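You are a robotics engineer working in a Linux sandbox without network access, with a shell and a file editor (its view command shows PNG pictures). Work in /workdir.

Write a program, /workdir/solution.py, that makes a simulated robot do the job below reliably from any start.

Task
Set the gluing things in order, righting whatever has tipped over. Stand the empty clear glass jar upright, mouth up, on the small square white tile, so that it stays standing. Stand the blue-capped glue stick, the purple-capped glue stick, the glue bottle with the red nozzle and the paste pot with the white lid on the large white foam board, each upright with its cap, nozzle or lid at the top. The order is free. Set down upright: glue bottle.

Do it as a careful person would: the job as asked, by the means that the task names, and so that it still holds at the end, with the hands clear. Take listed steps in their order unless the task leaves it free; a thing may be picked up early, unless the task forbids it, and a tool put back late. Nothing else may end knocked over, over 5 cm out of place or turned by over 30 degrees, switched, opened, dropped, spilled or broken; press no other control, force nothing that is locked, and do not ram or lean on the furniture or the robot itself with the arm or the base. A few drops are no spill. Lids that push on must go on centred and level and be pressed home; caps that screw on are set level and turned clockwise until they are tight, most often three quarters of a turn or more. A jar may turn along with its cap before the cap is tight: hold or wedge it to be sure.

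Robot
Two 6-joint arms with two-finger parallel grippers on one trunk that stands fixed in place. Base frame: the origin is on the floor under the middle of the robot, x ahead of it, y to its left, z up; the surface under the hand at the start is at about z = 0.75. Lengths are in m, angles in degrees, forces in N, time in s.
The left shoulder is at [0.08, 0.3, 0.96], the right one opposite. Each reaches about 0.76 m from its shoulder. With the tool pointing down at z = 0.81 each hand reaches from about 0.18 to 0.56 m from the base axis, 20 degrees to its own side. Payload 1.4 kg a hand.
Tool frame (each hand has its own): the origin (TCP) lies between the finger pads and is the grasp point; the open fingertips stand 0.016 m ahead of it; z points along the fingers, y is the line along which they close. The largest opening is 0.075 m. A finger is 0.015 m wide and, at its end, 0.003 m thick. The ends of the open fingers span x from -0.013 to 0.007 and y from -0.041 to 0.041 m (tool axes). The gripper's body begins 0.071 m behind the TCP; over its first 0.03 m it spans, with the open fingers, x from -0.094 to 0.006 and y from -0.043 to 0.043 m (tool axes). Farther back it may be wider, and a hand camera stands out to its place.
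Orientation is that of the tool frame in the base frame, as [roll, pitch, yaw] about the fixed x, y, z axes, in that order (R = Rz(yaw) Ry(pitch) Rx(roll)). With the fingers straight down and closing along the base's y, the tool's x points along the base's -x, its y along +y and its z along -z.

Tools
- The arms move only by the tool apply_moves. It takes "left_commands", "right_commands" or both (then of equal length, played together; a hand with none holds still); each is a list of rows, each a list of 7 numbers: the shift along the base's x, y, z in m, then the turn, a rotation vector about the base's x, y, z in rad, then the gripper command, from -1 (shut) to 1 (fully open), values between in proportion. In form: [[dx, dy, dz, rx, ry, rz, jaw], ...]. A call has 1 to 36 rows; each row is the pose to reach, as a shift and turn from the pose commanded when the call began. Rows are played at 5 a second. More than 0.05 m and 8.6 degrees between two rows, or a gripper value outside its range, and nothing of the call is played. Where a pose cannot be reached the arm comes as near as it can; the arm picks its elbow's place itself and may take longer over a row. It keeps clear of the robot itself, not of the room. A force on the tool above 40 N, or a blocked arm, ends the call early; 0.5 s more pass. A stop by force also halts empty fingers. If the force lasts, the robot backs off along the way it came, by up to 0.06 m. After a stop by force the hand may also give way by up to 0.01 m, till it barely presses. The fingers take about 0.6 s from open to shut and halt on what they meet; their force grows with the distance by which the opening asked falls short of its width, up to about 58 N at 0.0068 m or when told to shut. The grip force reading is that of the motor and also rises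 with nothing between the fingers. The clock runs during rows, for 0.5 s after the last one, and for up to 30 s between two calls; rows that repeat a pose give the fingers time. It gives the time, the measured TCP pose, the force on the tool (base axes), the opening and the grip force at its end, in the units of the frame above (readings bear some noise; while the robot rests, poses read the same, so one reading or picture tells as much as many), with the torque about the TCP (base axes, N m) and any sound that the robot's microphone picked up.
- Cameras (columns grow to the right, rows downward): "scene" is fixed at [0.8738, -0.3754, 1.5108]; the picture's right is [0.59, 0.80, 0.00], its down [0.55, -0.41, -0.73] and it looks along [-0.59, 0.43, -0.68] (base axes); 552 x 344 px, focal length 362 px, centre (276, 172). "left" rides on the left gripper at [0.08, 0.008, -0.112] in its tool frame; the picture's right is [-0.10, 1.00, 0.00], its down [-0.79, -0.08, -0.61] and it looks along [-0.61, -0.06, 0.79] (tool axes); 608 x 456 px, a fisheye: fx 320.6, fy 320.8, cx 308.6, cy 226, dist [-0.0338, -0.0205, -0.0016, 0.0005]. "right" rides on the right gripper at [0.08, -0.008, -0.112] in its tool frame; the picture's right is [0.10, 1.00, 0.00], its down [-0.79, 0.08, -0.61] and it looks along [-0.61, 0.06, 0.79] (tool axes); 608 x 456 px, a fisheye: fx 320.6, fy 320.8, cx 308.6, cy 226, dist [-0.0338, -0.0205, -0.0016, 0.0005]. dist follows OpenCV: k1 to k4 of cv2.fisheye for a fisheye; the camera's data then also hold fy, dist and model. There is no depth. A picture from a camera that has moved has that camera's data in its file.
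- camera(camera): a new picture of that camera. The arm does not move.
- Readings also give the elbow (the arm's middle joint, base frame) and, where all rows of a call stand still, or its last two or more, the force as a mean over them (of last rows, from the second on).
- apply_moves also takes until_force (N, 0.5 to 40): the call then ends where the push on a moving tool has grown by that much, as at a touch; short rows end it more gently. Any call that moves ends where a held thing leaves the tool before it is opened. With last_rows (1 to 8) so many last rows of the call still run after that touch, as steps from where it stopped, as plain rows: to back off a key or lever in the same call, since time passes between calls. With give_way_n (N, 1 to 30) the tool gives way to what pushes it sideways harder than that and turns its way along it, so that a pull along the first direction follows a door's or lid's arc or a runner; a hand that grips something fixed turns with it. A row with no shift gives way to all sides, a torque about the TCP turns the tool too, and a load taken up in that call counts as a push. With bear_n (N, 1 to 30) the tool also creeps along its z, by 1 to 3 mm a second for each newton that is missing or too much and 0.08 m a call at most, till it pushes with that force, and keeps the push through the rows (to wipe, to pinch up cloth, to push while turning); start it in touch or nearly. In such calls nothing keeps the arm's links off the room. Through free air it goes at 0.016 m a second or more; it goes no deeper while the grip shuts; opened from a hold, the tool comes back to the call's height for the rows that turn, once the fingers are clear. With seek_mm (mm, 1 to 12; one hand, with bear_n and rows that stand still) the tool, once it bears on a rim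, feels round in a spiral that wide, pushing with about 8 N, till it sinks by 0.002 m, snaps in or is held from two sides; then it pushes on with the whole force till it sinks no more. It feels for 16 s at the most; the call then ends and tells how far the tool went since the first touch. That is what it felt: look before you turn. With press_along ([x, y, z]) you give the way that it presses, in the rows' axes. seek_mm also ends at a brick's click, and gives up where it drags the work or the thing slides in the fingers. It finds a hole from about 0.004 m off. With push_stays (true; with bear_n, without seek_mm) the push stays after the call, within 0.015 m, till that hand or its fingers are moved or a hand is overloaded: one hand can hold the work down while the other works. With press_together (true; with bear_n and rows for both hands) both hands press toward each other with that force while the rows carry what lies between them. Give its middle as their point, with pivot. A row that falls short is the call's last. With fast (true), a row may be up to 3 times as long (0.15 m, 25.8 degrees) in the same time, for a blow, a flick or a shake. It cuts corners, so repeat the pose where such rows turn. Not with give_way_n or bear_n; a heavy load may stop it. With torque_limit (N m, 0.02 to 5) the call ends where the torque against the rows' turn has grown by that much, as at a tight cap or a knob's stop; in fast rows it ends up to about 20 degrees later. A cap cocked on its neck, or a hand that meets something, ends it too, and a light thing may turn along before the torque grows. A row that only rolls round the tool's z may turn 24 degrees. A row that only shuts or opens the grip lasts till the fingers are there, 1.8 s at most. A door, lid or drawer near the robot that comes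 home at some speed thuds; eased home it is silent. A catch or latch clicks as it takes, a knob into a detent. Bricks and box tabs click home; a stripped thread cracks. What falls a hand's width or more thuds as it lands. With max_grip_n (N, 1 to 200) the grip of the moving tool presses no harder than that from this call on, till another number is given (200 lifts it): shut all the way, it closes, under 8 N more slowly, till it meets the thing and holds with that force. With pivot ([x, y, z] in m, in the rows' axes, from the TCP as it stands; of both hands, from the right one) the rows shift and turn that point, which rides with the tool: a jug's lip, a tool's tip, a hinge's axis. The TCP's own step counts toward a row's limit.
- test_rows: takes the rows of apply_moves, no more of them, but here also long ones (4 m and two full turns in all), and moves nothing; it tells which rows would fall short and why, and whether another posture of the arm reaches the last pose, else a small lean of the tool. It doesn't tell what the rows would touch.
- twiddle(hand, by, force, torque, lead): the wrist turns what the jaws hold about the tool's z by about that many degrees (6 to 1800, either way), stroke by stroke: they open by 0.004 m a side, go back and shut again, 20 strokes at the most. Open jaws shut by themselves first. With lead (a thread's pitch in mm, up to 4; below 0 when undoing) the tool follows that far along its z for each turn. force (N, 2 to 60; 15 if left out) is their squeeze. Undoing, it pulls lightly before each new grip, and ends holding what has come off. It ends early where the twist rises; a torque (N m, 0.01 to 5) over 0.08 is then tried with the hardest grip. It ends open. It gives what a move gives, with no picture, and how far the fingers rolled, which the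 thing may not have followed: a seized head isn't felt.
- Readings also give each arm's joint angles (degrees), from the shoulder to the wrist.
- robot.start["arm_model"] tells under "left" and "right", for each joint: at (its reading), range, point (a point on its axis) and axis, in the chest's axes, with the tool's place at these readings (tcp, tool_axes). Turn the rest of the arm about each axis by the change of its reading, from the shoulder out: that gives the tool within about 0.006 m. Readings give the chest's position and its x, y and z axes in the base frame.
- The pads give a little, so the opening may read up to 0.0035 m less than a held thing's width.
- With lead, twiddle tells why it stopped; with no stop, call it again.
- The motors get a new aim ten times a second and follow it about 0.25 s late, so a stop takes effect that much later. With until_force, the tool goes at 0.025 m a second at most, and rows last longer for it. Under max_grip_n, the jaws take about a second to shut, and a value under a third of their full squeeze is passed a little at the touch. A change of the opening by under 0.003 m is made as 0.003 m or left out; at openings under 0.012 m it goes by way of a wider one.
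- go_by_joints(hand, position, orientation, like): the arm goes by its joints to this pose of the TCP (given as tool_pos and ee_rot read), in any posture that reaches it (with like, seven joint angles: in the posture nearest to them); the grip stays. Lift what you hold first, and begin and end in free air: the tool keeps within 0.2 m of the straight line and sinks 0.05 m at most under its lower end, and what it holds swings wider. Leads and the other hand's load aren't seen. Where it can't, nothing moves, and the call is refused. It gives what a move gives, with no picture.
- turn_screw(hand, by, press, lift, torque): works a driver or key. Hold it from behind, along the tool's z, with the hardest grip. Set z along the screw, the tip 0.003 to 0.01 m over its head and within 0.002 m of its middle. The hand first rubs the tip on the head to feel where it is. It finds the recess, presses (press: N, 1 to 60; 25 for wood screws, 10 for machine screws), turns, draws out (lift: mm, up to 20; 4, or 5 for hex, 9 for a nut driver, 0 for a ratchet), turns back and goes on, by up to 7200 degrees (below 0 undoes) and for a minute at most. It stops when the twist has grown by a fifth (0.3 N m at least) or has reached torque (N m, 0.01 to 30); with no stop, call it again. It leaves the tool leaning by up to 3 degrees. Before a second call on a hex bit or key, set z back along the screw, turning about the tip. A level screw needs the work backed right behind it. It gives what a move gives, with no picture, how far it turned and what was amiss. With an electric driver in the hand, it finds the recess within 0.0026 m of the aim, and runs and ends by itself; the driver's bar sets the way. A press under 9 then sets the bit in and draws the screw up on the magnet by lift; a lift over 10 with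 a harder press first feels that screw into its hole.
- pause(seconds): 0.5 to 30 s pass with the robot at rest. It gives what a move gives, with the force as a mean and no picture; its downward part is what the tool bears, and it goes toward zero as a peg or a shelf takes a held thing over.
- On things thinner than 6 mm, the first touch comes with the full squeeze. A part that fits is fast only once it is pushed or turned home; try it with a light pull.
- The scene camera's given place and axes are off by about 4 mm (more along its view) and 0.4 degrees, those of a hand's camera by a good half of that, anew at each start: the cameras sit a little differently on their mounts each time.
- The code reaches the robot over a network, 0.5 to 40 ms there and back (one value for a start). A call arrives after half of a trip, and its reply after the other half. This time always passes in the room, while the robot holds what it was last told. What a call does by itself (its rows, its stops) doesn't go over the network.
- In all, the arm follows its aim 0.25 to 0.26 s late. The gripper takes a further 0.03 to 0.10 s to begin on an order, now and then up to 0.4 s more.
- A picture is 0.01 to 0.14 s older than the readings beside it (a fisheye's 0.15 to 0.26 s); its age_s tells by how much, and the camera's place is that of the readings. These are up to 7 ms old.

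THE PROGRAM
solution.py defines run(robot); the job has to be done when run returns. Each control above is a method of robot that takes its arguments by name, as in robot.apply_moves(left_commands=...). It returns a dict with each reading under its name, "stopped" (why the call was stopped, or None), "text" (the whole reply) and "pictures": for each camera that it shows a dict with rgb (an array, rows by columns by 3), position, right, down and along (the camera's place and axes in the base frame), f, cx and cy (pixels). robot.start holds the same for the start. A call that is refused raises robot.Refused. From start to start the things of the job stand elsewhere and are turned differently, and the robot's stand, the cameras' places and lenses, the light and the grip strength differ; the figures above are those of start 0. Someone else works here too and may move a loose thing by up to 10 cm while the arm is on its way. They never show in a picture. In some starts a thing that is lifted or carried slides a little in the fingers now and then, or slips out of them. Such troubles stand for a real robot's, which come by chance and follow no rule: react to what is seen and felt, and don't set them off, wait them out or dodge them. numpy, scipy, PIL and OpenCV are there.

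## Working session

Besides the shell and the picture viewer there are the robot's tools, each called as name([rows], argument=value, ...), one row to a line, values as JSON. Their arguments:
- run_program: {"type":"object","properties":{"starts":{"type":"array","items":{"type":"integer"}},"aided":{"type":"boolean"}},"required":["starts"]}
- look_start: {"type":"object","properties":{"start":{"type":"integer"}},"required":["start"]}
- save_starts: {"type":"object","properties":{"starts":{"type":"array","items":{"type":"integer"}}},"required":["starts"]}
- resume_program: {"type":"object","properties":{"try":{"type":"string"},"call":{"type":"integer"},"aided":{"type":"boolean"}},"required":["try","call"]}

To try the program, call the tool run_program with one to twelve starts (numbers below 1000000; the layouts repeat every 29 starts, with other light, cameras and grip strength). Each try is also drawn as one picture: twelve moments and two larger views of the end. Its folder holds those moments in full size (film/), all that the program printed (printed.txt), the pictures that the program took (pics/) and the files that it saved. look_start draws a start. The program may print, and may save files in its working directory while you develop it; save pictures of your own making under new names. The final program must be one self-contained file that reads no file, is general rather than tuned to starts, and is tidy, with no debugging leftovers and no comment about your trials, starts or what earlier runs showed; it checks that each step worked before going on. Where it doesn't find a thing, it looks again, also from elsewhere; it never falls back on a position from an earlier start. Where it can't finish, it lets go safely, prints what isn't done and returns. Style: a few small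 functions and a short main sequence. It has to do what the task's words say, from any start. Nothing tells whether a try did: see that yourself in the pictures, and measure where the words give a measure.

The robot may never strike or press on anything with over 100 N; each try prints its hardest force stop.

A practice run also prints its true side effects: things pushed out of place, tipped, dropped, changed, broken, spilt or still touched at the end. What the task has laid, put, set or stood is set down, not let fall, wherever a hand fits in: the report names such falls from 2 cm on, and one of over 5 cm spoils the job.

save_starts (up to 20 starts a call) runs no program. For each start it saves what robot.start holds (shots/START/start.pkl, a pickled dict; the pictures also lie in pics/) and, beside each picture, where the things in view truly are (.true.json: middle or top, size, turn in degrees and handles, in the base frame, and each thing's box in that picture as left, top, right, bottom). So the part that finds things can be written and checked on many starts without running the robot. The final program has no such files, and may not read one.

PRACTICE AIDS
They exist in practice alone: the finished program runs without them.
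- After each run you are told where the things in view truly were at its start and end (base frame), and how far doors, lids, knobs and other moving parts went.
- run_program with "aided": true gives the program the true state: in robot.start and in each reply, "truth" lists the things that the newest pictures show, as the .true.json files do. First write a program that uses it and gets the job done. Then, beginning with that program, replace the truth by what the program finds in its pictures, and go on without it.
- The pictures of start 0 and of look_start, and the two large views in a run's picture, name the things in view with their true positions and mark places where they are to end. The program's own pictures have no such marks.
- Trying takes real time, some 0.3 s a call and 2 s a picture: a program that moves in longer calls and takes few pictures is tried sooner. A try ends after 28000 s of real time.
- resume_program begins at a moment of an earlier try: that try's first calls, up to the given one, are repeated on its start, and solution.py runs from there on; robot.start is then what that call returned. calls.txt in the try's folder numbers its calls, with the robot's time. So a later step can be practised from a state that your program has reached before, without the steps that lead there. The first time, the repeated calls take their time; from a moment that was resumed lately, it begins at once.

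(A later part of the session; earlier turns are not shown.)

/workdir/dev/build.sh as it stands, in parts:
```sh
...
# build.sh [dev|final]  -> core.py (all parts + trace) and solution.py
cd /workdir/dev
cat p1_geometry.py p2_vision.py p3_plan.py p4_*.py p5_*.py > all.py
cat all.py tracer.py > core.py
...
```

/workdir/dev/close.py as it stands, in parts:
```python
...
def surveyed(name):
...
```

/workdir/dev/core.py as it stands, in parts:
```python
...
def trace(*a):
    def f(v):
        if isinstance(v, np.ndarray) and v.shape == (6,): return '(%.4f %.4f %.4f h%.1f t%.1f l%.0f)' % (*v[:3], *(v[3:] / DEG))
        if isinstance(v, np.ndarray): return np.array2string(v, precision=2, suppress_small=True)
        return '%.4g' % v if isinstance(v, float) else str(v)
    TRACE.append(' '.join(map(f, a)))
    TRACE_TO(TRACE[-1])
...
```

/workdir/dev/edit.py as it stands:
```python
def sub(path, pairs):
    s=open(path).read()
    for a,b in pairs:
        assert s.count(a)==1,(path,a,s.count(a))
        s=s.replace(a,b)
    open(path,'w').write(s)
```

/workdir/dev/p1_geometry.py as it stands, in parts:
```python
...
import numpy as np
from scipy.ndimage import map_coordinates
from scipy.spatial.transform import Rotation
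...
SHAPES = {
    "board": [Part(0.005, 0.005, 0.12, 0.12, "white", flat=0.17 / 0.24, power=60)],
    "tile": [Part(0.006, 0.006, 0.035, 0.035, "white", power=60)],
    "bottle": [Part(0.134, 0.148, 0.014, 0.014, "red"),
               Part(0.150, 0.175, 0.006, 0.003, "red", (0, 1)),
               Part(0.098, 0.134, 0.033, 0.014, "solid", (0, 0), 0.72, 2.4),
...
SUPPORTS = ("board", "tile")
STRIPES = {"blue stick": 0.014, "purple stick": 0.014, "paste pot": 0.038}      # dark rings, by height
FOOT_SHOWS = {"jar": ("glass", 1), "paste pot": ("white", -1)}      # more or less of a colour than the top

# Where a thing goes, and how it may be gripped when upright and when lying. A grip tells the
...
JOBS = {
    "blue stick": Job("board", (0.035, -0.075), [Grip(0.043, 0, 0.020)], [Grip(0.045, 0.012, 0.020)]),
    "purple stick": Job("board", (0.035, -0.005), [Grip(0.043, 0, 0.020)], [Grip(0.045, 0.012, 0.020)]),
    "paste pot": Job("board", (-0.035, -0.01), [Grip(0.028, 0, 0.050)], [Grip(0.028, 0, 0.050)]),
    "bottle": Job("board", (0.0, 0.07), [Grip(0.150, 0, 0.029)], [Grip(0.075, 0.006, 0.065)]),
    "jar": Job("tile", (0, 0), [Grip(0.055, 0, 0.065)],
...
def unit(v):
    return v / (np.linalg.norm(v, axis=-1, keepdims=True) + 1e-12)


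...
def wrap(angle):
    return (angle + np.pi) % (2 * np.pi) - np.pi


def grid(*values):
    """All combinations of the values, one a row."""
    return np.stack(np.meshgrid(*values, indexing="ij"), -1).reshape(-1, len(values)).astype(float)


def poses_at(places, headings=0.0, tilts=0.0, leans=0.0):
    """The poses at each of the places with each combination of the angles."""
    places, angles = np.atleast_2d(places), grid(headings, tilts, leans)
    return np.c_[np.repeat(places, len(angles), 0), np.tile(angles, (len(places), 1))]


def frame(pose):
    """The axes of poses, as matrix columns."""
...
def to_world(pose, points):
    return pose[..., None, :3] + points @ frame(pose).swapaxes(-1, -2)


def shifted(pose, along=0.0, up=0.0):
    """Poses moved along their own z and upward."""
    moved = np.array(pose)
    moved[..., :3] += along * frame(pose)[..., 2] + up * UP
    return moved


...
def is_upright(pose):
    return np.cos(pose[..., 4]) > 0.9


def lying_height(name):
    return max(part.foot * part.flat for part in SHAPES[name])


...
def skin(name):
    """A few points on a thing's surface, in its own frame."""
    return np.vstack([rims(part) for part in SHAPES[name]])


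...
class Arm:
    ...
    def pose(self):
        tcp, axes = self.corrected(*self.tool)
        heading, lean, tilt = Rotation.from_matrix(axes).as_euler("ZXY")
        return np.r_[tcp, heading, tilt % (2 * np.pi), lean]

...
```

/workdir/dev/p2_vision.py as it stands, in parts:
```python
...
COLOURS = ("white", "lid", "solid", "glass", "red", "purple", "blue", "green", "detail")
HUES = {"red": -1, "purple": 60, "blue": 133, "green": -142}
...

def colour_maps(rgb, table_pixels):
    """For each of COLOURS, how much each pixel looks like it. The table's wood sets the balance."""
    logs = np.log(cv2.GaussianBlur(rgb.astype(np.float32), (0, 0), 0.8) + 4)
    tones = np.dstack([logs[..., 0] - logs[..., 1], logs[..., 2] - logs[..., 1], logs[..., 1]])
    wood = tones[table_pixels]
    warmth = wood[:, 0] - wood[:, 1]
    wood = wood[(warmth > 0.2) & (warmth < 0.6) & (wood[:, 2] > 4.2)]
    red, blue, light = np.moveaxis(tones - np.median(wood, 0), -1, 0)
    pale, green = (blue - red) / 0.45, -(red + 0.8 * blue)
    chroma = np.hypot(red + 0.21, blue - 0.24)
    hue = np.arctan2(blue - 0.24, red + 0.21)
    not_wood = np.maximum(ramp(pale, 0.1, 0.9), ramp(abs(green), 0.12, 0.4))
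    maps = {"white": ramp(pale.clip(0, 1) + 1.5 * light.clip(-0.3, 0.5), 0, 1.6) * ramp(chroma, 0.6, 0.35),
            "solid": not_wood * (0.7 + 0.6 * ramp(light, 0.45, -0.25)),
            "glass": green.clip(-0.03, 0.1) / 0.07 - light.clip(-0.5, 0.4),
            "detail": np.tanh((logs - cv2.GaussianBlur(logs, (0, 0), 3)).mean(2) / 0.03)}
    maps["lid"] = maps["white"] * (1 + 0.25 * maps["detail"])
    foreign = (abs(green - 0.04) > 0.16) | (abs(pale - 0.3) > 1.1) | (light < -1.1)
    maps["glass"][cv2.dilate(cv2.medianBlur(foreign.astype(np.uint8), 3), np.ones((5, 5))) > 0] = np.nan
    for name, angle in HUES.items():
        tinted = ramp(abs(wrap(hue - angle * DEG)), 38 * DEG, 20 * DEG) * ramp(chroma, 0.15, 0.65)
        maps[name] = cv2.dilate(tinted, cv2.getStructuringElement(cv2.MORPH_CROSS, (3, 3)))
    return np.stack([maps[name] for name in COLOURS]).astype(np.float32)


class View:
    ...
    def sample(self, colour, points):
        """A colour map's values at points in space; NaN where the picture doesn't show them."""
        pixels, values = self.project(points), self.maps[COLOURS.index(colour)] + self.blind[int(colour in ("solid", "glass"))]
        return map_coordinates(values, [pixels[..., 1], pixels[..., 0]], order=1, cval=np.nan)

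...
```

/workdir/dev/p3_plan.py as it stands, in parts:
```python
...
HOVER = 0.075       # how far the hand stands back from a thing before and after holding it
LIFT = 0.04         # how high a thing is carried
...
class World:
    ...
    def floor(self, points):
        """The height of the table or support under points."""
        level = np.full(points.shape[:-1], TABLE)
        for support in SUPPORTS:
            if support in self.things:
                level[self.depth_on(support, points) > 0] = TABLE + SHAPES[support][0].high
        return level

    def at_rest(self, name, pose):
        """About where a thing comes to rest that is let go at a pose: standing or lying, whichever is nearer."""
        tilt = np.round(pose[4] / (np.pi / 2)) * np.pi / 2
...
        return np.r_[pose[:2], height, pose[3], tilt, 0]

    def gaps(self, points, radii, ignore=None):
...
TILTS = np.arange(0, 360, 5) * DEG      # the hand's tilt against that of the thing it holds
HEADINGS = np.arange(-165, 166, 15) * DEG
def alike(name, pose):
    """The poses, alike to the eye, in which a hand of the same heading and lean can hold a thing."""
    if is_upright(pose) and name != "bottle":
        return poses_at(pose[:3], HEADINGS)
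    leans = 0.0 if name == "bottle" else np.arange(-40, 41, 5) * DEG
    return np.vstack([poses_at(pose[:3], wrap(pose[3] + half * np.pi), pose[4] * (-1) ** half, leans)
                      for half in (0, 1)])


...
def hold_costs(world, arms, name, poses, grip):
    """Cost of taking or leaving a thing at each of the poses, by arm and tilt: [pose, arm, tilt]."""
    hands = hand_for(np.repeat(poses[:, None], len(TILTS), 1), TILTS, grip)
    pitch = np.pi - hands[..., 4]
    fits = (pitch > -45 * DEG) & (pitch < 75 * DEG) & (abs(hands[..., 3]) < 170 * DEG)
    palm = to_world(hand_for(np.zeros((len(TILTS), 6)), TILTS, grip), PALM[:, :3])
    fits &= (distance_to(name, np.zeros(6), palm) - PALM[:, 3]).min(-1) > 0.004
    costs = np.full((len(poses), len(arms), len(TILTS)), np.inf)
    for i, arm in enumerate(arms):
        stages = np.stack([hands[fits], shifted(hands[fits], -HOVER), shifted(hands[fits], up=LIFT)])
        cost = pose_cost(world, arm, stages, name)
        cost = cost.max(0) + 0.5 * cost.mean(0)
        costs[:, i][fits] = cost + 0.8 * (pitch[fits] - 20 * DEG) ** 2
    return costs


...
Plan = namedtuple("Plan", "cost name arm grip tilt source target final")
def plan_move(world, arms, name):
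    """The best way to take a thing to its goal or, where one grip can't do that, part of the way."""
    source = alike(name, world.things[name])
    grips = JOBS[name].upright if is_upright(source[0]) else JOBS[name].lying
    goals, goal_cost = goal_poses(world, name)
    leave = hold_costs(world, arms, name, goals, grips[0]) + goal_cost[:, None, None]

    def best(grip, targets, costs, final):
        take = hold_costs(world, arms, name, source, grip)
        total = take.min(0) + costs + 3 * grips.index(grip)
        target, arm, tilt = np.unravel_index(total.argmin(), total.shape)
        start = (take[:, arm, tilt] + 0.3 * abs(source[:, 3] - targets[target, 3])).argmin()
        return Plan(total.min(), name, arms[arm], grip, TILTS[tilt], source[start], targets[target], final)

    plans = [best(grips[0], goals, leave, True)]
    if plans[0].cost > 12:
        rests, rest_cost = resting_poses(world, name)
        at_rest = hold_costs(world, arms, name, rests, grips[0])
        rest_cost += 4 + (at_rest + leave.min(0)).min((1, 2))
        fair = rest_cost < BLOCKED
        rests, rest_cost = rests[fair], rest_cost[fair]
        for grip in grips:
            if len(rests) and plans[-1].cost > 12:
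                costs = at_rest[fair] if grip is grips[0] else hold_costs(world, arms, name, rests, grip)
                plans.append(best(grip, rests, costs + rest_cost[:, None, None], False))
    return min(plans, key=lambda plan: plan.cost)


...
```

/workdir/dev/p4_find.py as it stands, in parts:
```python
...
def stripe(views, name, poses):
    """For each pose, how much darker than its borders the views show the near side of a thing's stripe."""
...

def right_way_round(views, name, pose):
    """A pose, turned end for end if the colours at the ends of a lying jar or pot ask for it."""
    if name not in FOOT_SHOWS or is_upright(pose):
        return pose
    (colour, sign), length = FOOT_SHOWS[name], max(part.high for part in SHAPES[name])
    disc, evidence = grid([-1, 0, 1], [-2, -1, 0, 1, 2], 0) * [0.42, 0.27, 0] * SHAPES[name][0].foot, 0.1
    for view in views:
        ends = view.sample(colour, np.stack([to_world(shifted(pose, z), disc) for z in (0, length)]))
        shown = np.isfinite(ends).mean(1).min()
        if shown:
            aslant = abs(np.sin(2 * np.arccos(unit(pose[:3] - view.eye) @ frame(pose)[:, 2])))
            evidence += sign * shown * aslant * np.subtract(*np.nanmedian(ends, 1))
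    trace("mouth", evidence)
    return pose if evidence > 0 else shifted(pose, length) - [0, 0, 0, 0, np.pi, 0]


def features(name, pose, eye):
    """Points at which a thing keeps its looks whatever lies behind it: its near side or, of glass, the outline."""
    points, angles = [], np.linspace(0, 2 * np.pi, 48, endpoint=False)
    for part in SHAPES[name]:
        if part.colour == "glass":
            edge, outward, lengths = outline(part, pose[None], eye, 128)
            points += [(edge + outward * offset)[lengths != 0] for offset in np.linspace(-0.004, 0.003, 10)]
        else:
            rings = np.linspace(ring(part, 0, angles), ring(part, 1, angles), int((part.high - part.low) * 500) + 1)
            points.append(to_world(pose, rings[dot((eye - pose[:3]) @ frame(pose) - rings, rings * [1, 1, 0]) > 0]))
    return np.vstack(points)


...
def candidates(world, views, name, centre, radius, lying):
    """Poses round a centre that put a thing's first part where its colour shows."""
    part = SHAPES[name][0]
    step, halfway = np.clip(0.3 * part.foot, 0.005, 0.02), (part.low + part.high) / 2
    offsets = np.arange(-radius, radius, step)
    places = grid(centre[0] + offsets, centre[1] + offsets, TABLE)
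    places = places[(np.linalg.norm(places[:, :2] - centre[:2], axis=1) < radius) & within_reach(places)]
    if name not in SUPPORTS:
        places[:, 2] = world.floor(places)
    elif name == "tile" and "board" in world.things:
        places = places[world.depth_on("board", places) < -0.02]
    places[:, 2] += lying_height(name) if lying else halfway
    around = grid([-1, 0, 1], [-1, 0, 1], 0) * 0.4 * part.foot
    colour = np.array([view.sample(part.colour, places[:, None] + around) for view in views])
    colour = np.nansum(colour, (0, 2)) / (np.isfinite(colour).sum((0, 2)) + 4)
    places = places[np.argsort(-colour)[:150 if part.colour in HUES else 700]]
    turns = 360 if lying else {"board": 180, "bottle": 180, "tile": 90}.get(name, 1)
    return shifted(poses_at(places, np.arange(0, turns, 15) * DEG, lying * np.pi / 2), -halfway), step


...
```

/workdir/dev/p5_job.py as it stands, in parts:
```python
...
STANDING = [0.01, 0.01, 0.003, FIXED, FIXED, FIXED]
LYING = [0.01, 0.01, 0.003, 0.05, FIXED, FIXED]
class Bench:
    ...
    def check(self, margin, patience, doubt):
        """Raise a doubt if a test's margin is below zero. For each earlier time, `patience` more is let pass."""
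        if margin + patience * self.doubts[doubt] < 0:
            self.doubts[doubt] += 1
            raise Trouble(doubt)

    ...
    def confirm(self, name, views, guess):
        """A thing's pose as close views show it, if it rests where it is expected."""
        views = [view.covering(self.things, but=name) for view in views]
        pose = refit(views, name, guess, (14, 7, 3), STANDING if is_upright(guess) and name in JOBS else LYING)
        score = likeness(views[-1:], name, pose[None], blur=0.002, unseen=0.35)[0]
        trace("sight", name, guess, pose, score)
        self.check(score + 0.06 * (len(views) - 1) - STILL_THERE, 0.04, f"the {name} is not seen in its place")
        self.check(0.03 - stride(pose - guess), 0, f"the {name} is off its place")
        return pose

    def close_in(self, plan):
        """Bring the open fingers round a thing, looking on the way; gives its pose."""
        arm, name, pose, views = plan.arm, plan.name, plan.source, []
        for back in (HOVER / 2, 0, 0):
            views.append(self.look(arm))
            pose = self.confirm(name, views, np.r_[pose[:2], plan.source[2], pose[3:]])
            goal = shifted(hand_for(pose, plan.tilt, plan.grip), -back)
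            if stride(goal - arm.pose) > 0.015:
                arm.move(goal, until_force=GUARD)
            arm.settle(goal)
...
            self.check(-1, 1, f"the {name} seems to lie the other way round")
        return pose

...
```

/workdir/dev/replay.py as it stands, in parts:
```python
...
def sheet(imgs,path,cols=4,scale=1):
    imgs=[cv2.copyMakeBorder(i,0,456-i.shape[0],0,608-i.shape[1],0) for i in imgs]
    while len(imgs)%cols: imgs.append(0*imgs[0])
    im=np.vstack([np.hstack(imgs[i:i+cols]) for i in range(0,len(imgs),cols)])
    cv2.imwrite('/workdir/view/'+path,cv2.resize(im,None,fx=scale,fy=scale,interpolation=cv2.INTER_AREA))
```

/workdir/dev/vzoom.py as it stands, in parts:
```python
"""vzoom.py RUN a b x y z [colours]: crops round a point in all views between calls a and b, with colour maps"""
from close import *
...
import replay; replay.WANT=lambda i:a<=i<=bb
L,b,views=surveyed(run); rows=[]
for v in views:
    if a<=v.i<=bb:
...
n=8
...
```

View /workdir/view/d.png

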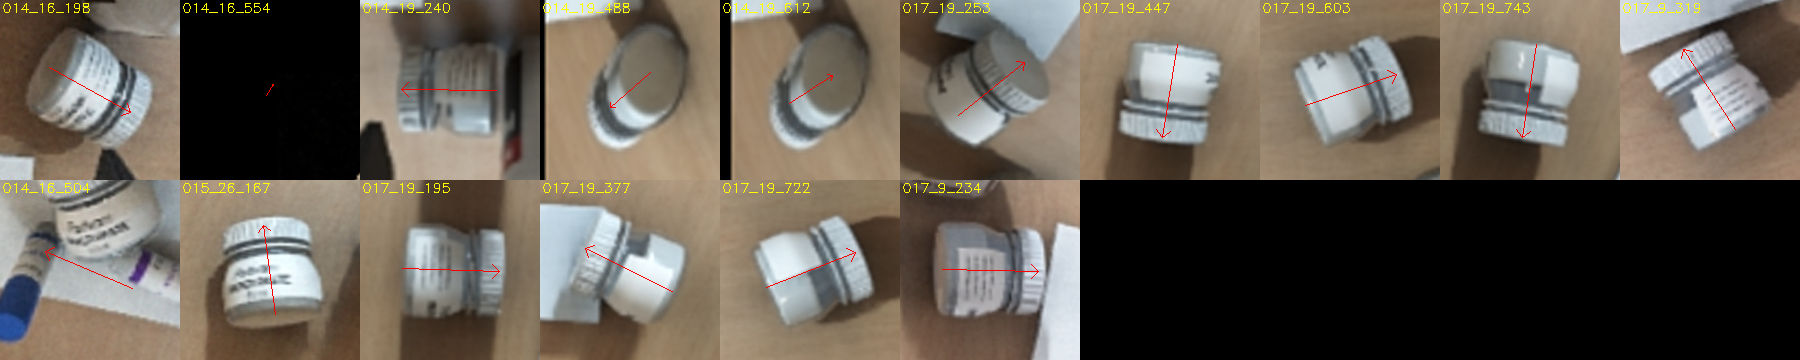

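```bash
cd /workdir/dev && cat > /tmp/e4.py <<'EOF'
from edit import sub
s=open('p4_find.py').read(); a=s.index('def right_way_round'); b=s.index('def features')
s=s[:a]+'''def mouth_evidence(views, pose):
    """How much more glass the views show through the foot of a lying jar than through its mouth."""
    disc, evidence = grid([-1, 0, 1], [-2, -1, 0, 1, 2], 0) * [0.014, 0.009, 0], 0
    for view in views:
        ends = view.sample("glass", np.stack([to_world(shifted(pose, z), disc) for z in (0, length_of("jar"))]))
        shown = np.isfinite(ends).mean(1).min()
        if shown:
            aslant = abs(np.sin(2 * np.arccos(unit(pose[:3] - view.eye) @ frame(pose)[:, 2])))
            evidence += shown * aslant * np.subtract(*np.nanmedian(ends, 1))
    return evidence


def right_way_round(views, name, pose):
    """A pose, turned end for end if a lying jar's mouth or a standing pot's neck is not where it should be."""
    evidence = 0
    if name == "jar" and is_lying(pose):
        evidence = mouth_evidence(views, pose)
    elif name == "paste pot" and is_upright(pose):
        evidence = stripe(views, name, shifted(pose, 0.002)[None])[0]
    trace("mouth", evidence)
    if evidence > -0.1:
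        return pose
    return np.r_[shifted(pose, length_of(name))[:4], wrap(pose[4] + np.pi), pose[5]]


'''+s[b:]
open('p4_find.py','w').write(s)
sub('p1_geometry.py',[('''FOOT_SHOWS = {"jar": ("glass", 1), "paste pot": ("white", -1)}      # more or less of a colour than the top
''',''),
('''def lying_height(name):''','''def is_lying(pose):
    return abs(np.cos(pose[..., 4])) < 0.5


def length_of(name):
    return max(part.high for part in SHAPES[name])


def lying_height(name):'''),
('from scipy.ndimage import map_coordinates','from scipy import ndimage'),
])
sub('p2_vision.py',[
('return map_coordinates(','return ndimage.map_coordinates('),
('''def colour_maps(''','''def shade_on_sheets(foreign, tones):
    """How much darker pixels are than the large, evenly coloured patch that they lie in; NaN outside such patches."""
    slopes = np.hypot(*np.gradient(cv2.GaussianBlur(tones[..., :2], (0, 0), 1.5), axis=(0, 1))).sum(2)
    patches = ndimage.label(foreign & (slopes < 0.03) & (tones[..., 2] > -0.7))[0]
    shade = np.full(foreign.shape, np.nan)
    for patch in np.flatnonzero(np.bincount(patches.ravel())[1:] > 1500) + 1:
        light = tones[patches == patch, 2]
        shade[patches == patch] = np.percentile(light, 65) - light
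    return shade


def colour_maps('''),
('''    red, blue, light = np.moveaxis(tones - np.median(wood, 0), -1, 0)
''','''    tones -= np.median(wood, 0)
    red, blue, light = np.moveaxis(tones, -1, 0)
'''),
('''    maps["glass"][cv2.dilate(cv2.medianBlur(foreign.astype(np.uint8), 3), np.ones((5, 5))) > 0] = np.nan
''','''    foreign = cv2.dilate(cv2.medianBlur(foreign.astype(np.uint8), 3), np.ones((5, 5))) > 0
    maps["glass"][foreign] = 6 * shade_on_sheets(foreign, tones)[foreign].clip(-0.07, 0.25)
'''),
])
sub('p3_plan.py',[
('''        """About where a thing comes to rest that is let go at a pose: standing or lying, whichever is nearer."""
        tilt = np.round(pose[4] / (np.pi / 2)) * np.pi / 2
        height = self.floor(pose[:3]) + (tilt != 0) * lying_height(name)
        return np.r_[pose[:2], height, pose[3], tilt, 0]
''','''        """About where a thing comes to rest that is let go at a pose: on an end or on its side, whichever is nearer."""
        rest = np.r_[pose[:4], np.round(pose[4] / (np.pi / 2)) * np.pi / 2, 0]
        return shifted(rest, up=self.floor(pose[:3]) - to_world(rest, skin(name))[:, 2].min())
'''),
('''    if is_upright(pose) and name != "bottle":
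        return poses_at(pose[:3], HEADINGS)
''','''    if not is_lying(pose) and name != "bottle":
        return poses_at(pose[:3], HEADINGS, pose[4])
'''),
('''        stages = np.stack([hands[fits], shifted(hands[fits], -HOVER), shifted(hands[fits], up=LIFT)])
''','''        stages = np.stack([shifted(hands[fits], *step) for step in [(0, LIFT), *grid(np.linspace(0, -HOVER, 4), 0)]])
'''),
('''        return Plan(total.min(), name, arms[arm], grip, TILTS[tilt], source[start], targets[target], final)
''','''        pose = np.r_[source[start, :4], targets[target, 4] + wrap(source[start, 4] - targets[target, 4]), source[start, 5]]
        return Plan(total.min(), name, arms[arm], grip, TILTS[tilt], pose, targets[target], final)
'''),
('grips = JOBS[name].upright if is_upright(source[0]) else JOBS[name].lying','grips = JOBS[name].lying if is_lying(source[0]) else JOBS[name].upright'),
])
sub('p4_find.py',[
('''    places = places[np.argsort(-colour)[:150 if part.colour in HUES else 700]]
    turns = 360 if lying else {"board": 180, "bottle": 180, "tile": 90}.get(name, 1)
''','''    turns = 360 if lying else {"board": 180, "bottle": 180, "tile": 90}.get(name, 1)
    places = places[np.argsort(-colour)[:150 if part.colour in HUES else 700 if turns > 1 else 3000]]
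'''),
])
sub('p5_job.py',[
('STANDING if is_upright(guess) and name in JOBS else LYING','LYING if is_lying(guess) or name in SUPPORTS else STANDING'),
('''        if not plan.final and right_way_round(views, name, pose) is not pose:
            self.check(-1, 1, f"the {name} seems to lie the other way round")
''','''        if name == "jar" and not plan.final and is_lying(pose):
            self.check(mouth_evidence(views, pose) + 0.1, 1, "the jar seems to lie the other way round")
'''),
])
EOF
PYTHONPATH=. python /tmp/e4.py && ./build.sh && python vzoom.py 017_start2 296 322 0.642 0.514 0.783 glass && python - <<'EOF'
import sys; sys.path.insert(0,'/workdir/dev')
import replay; replay.WANT=lambda i:296<=i<=322
from close import *
L,b,views=surveyed('017_start2'); im=[]
for v in [views[0],views[8]]+views[13:17]:
    g=v.maps[COLOURS.index('glass')]; x=np.dstack([(np.nan_to_num(g)*110+60).clip(0,255).astype(np.uint8)]*3); x[np.isnan(g)]=(90,0,0); im.append(x)
sheet(im,'d.png',3,0.9)
EOF
```

```text
(no output)
```

View /workdir/view/d.png

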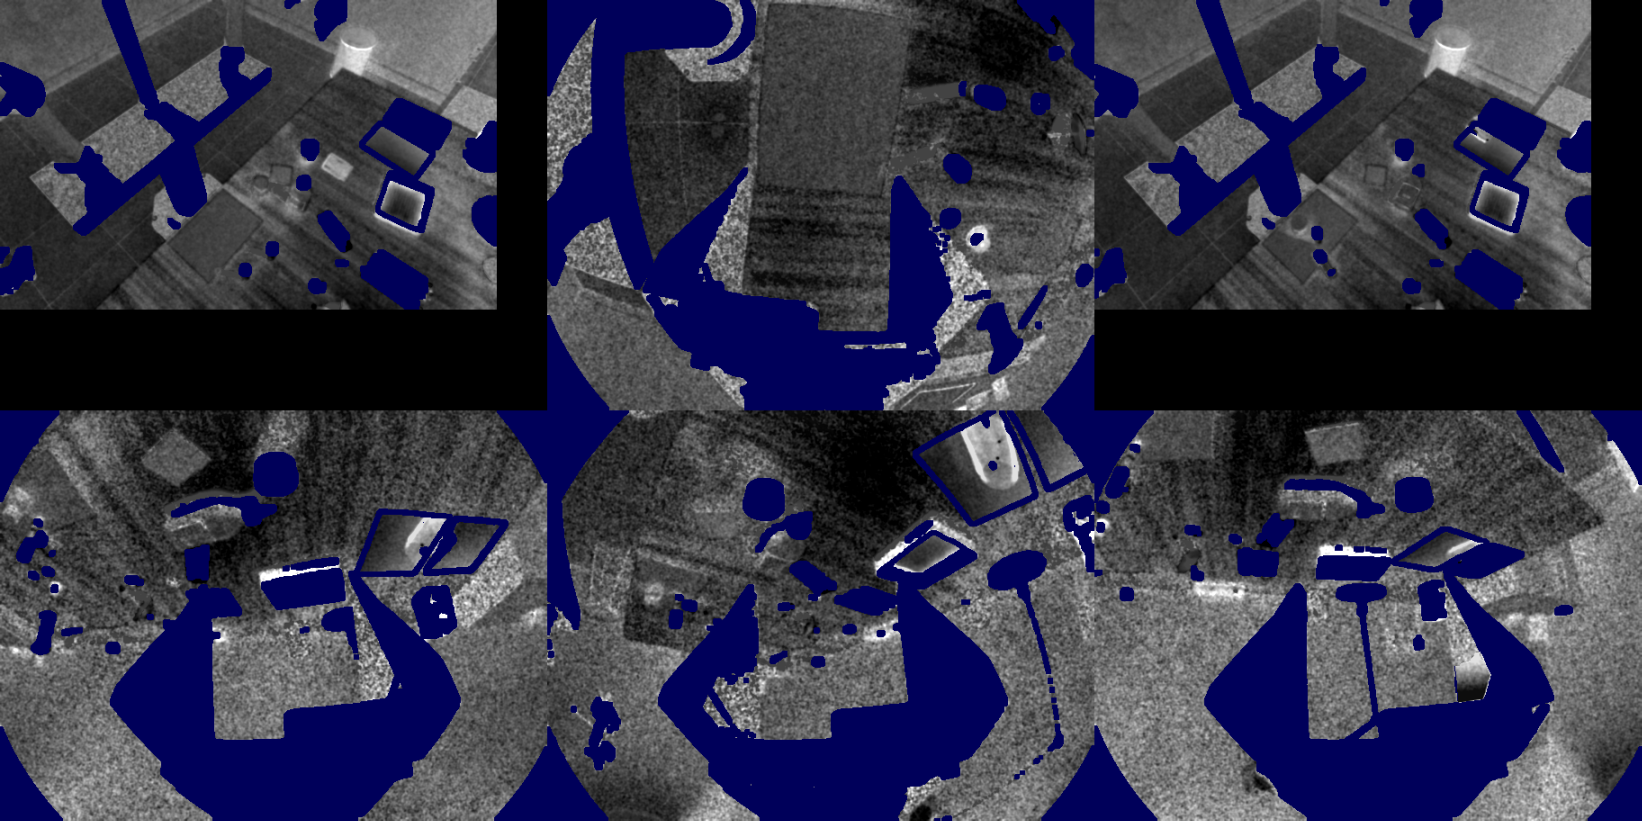

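```bash
cd /workdir/dev; ls; cat build.sh; wc -l p*.py
```

```text
all.py
build.sh
calls.py
carve.py
carve2.py
close.py
colour.py
common.py
core.py
edit.py
errmodel.py
fric.py
fric2.py
groups.py
kin.py
lay.py
look.py
mock.py
old
p1_geometry.py
p2_vision.py
p3_plan.py
p4_find.py
p5_job.py
perview.pkl
pics.py
posefit.py
potsets.py
rep.py
replay.py
rscore.py
selfcal.py
sets.py
shapes.py
slides.py
stack.py
stage.py
story.py
t1.py
t2.py
t3.py
t4.py
t5.py
t6.py
tail.py
tbeam.py
tbody.py
tcal.py
tclose.py
tconf.py
tconf2.py
tconf3.py
tend.py
tfeas.py
tfind.py
tflex.py
tflex2.py
tflex3.py
tflex4.py
tflex5.py
tfree.py
tfree2.py
tgroups.py
theld.py
tjar.py
tlens.py
tload.py
tload0.py
tmaps.py
tmodel.py
tmodel2.py
tmouth.py
tper.py
tplan.py
tpot.py
tpot2.py
tracer.py
troute.py
tscore.py
tsearch.py
tsight.py
tslide.py
tstripe.py
tsupp.py
tsurv.py
ttips.py
ttrue.py
tz.py
tzoom.py
vcase.py
vclose.py
vgroup.py
vmap.py
vs.py
vtrue.py
vzoom.py
#!/bin/bash
# build.sh [dev|final]  -> core.py (all parts + trace) and solution.py
cd /workdir/dev
cat p1_geometry.py p2_vision.py p3_plan.py p4_*.py p5_*.py > all.py
cat all.py tracer.py > core.py
if [ "$1" = stage ]; then cat core.py tail.py stage.py > ../solution.py; elif [ "$1" = dev ]; then cat core.py tail.py > ../solution.py; elif [ "$1" = final ]; then grep -v '^ *trace(' all.py > ../solution.py; fi
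  347 p1_geometry.py
  259 p2_vision.py
  240 p3_plan.py
  162 p4_find.py
  286 p5_job.py
    6 pics.py
   45 posefit.py
   21 potsets.py
 1366 total
```

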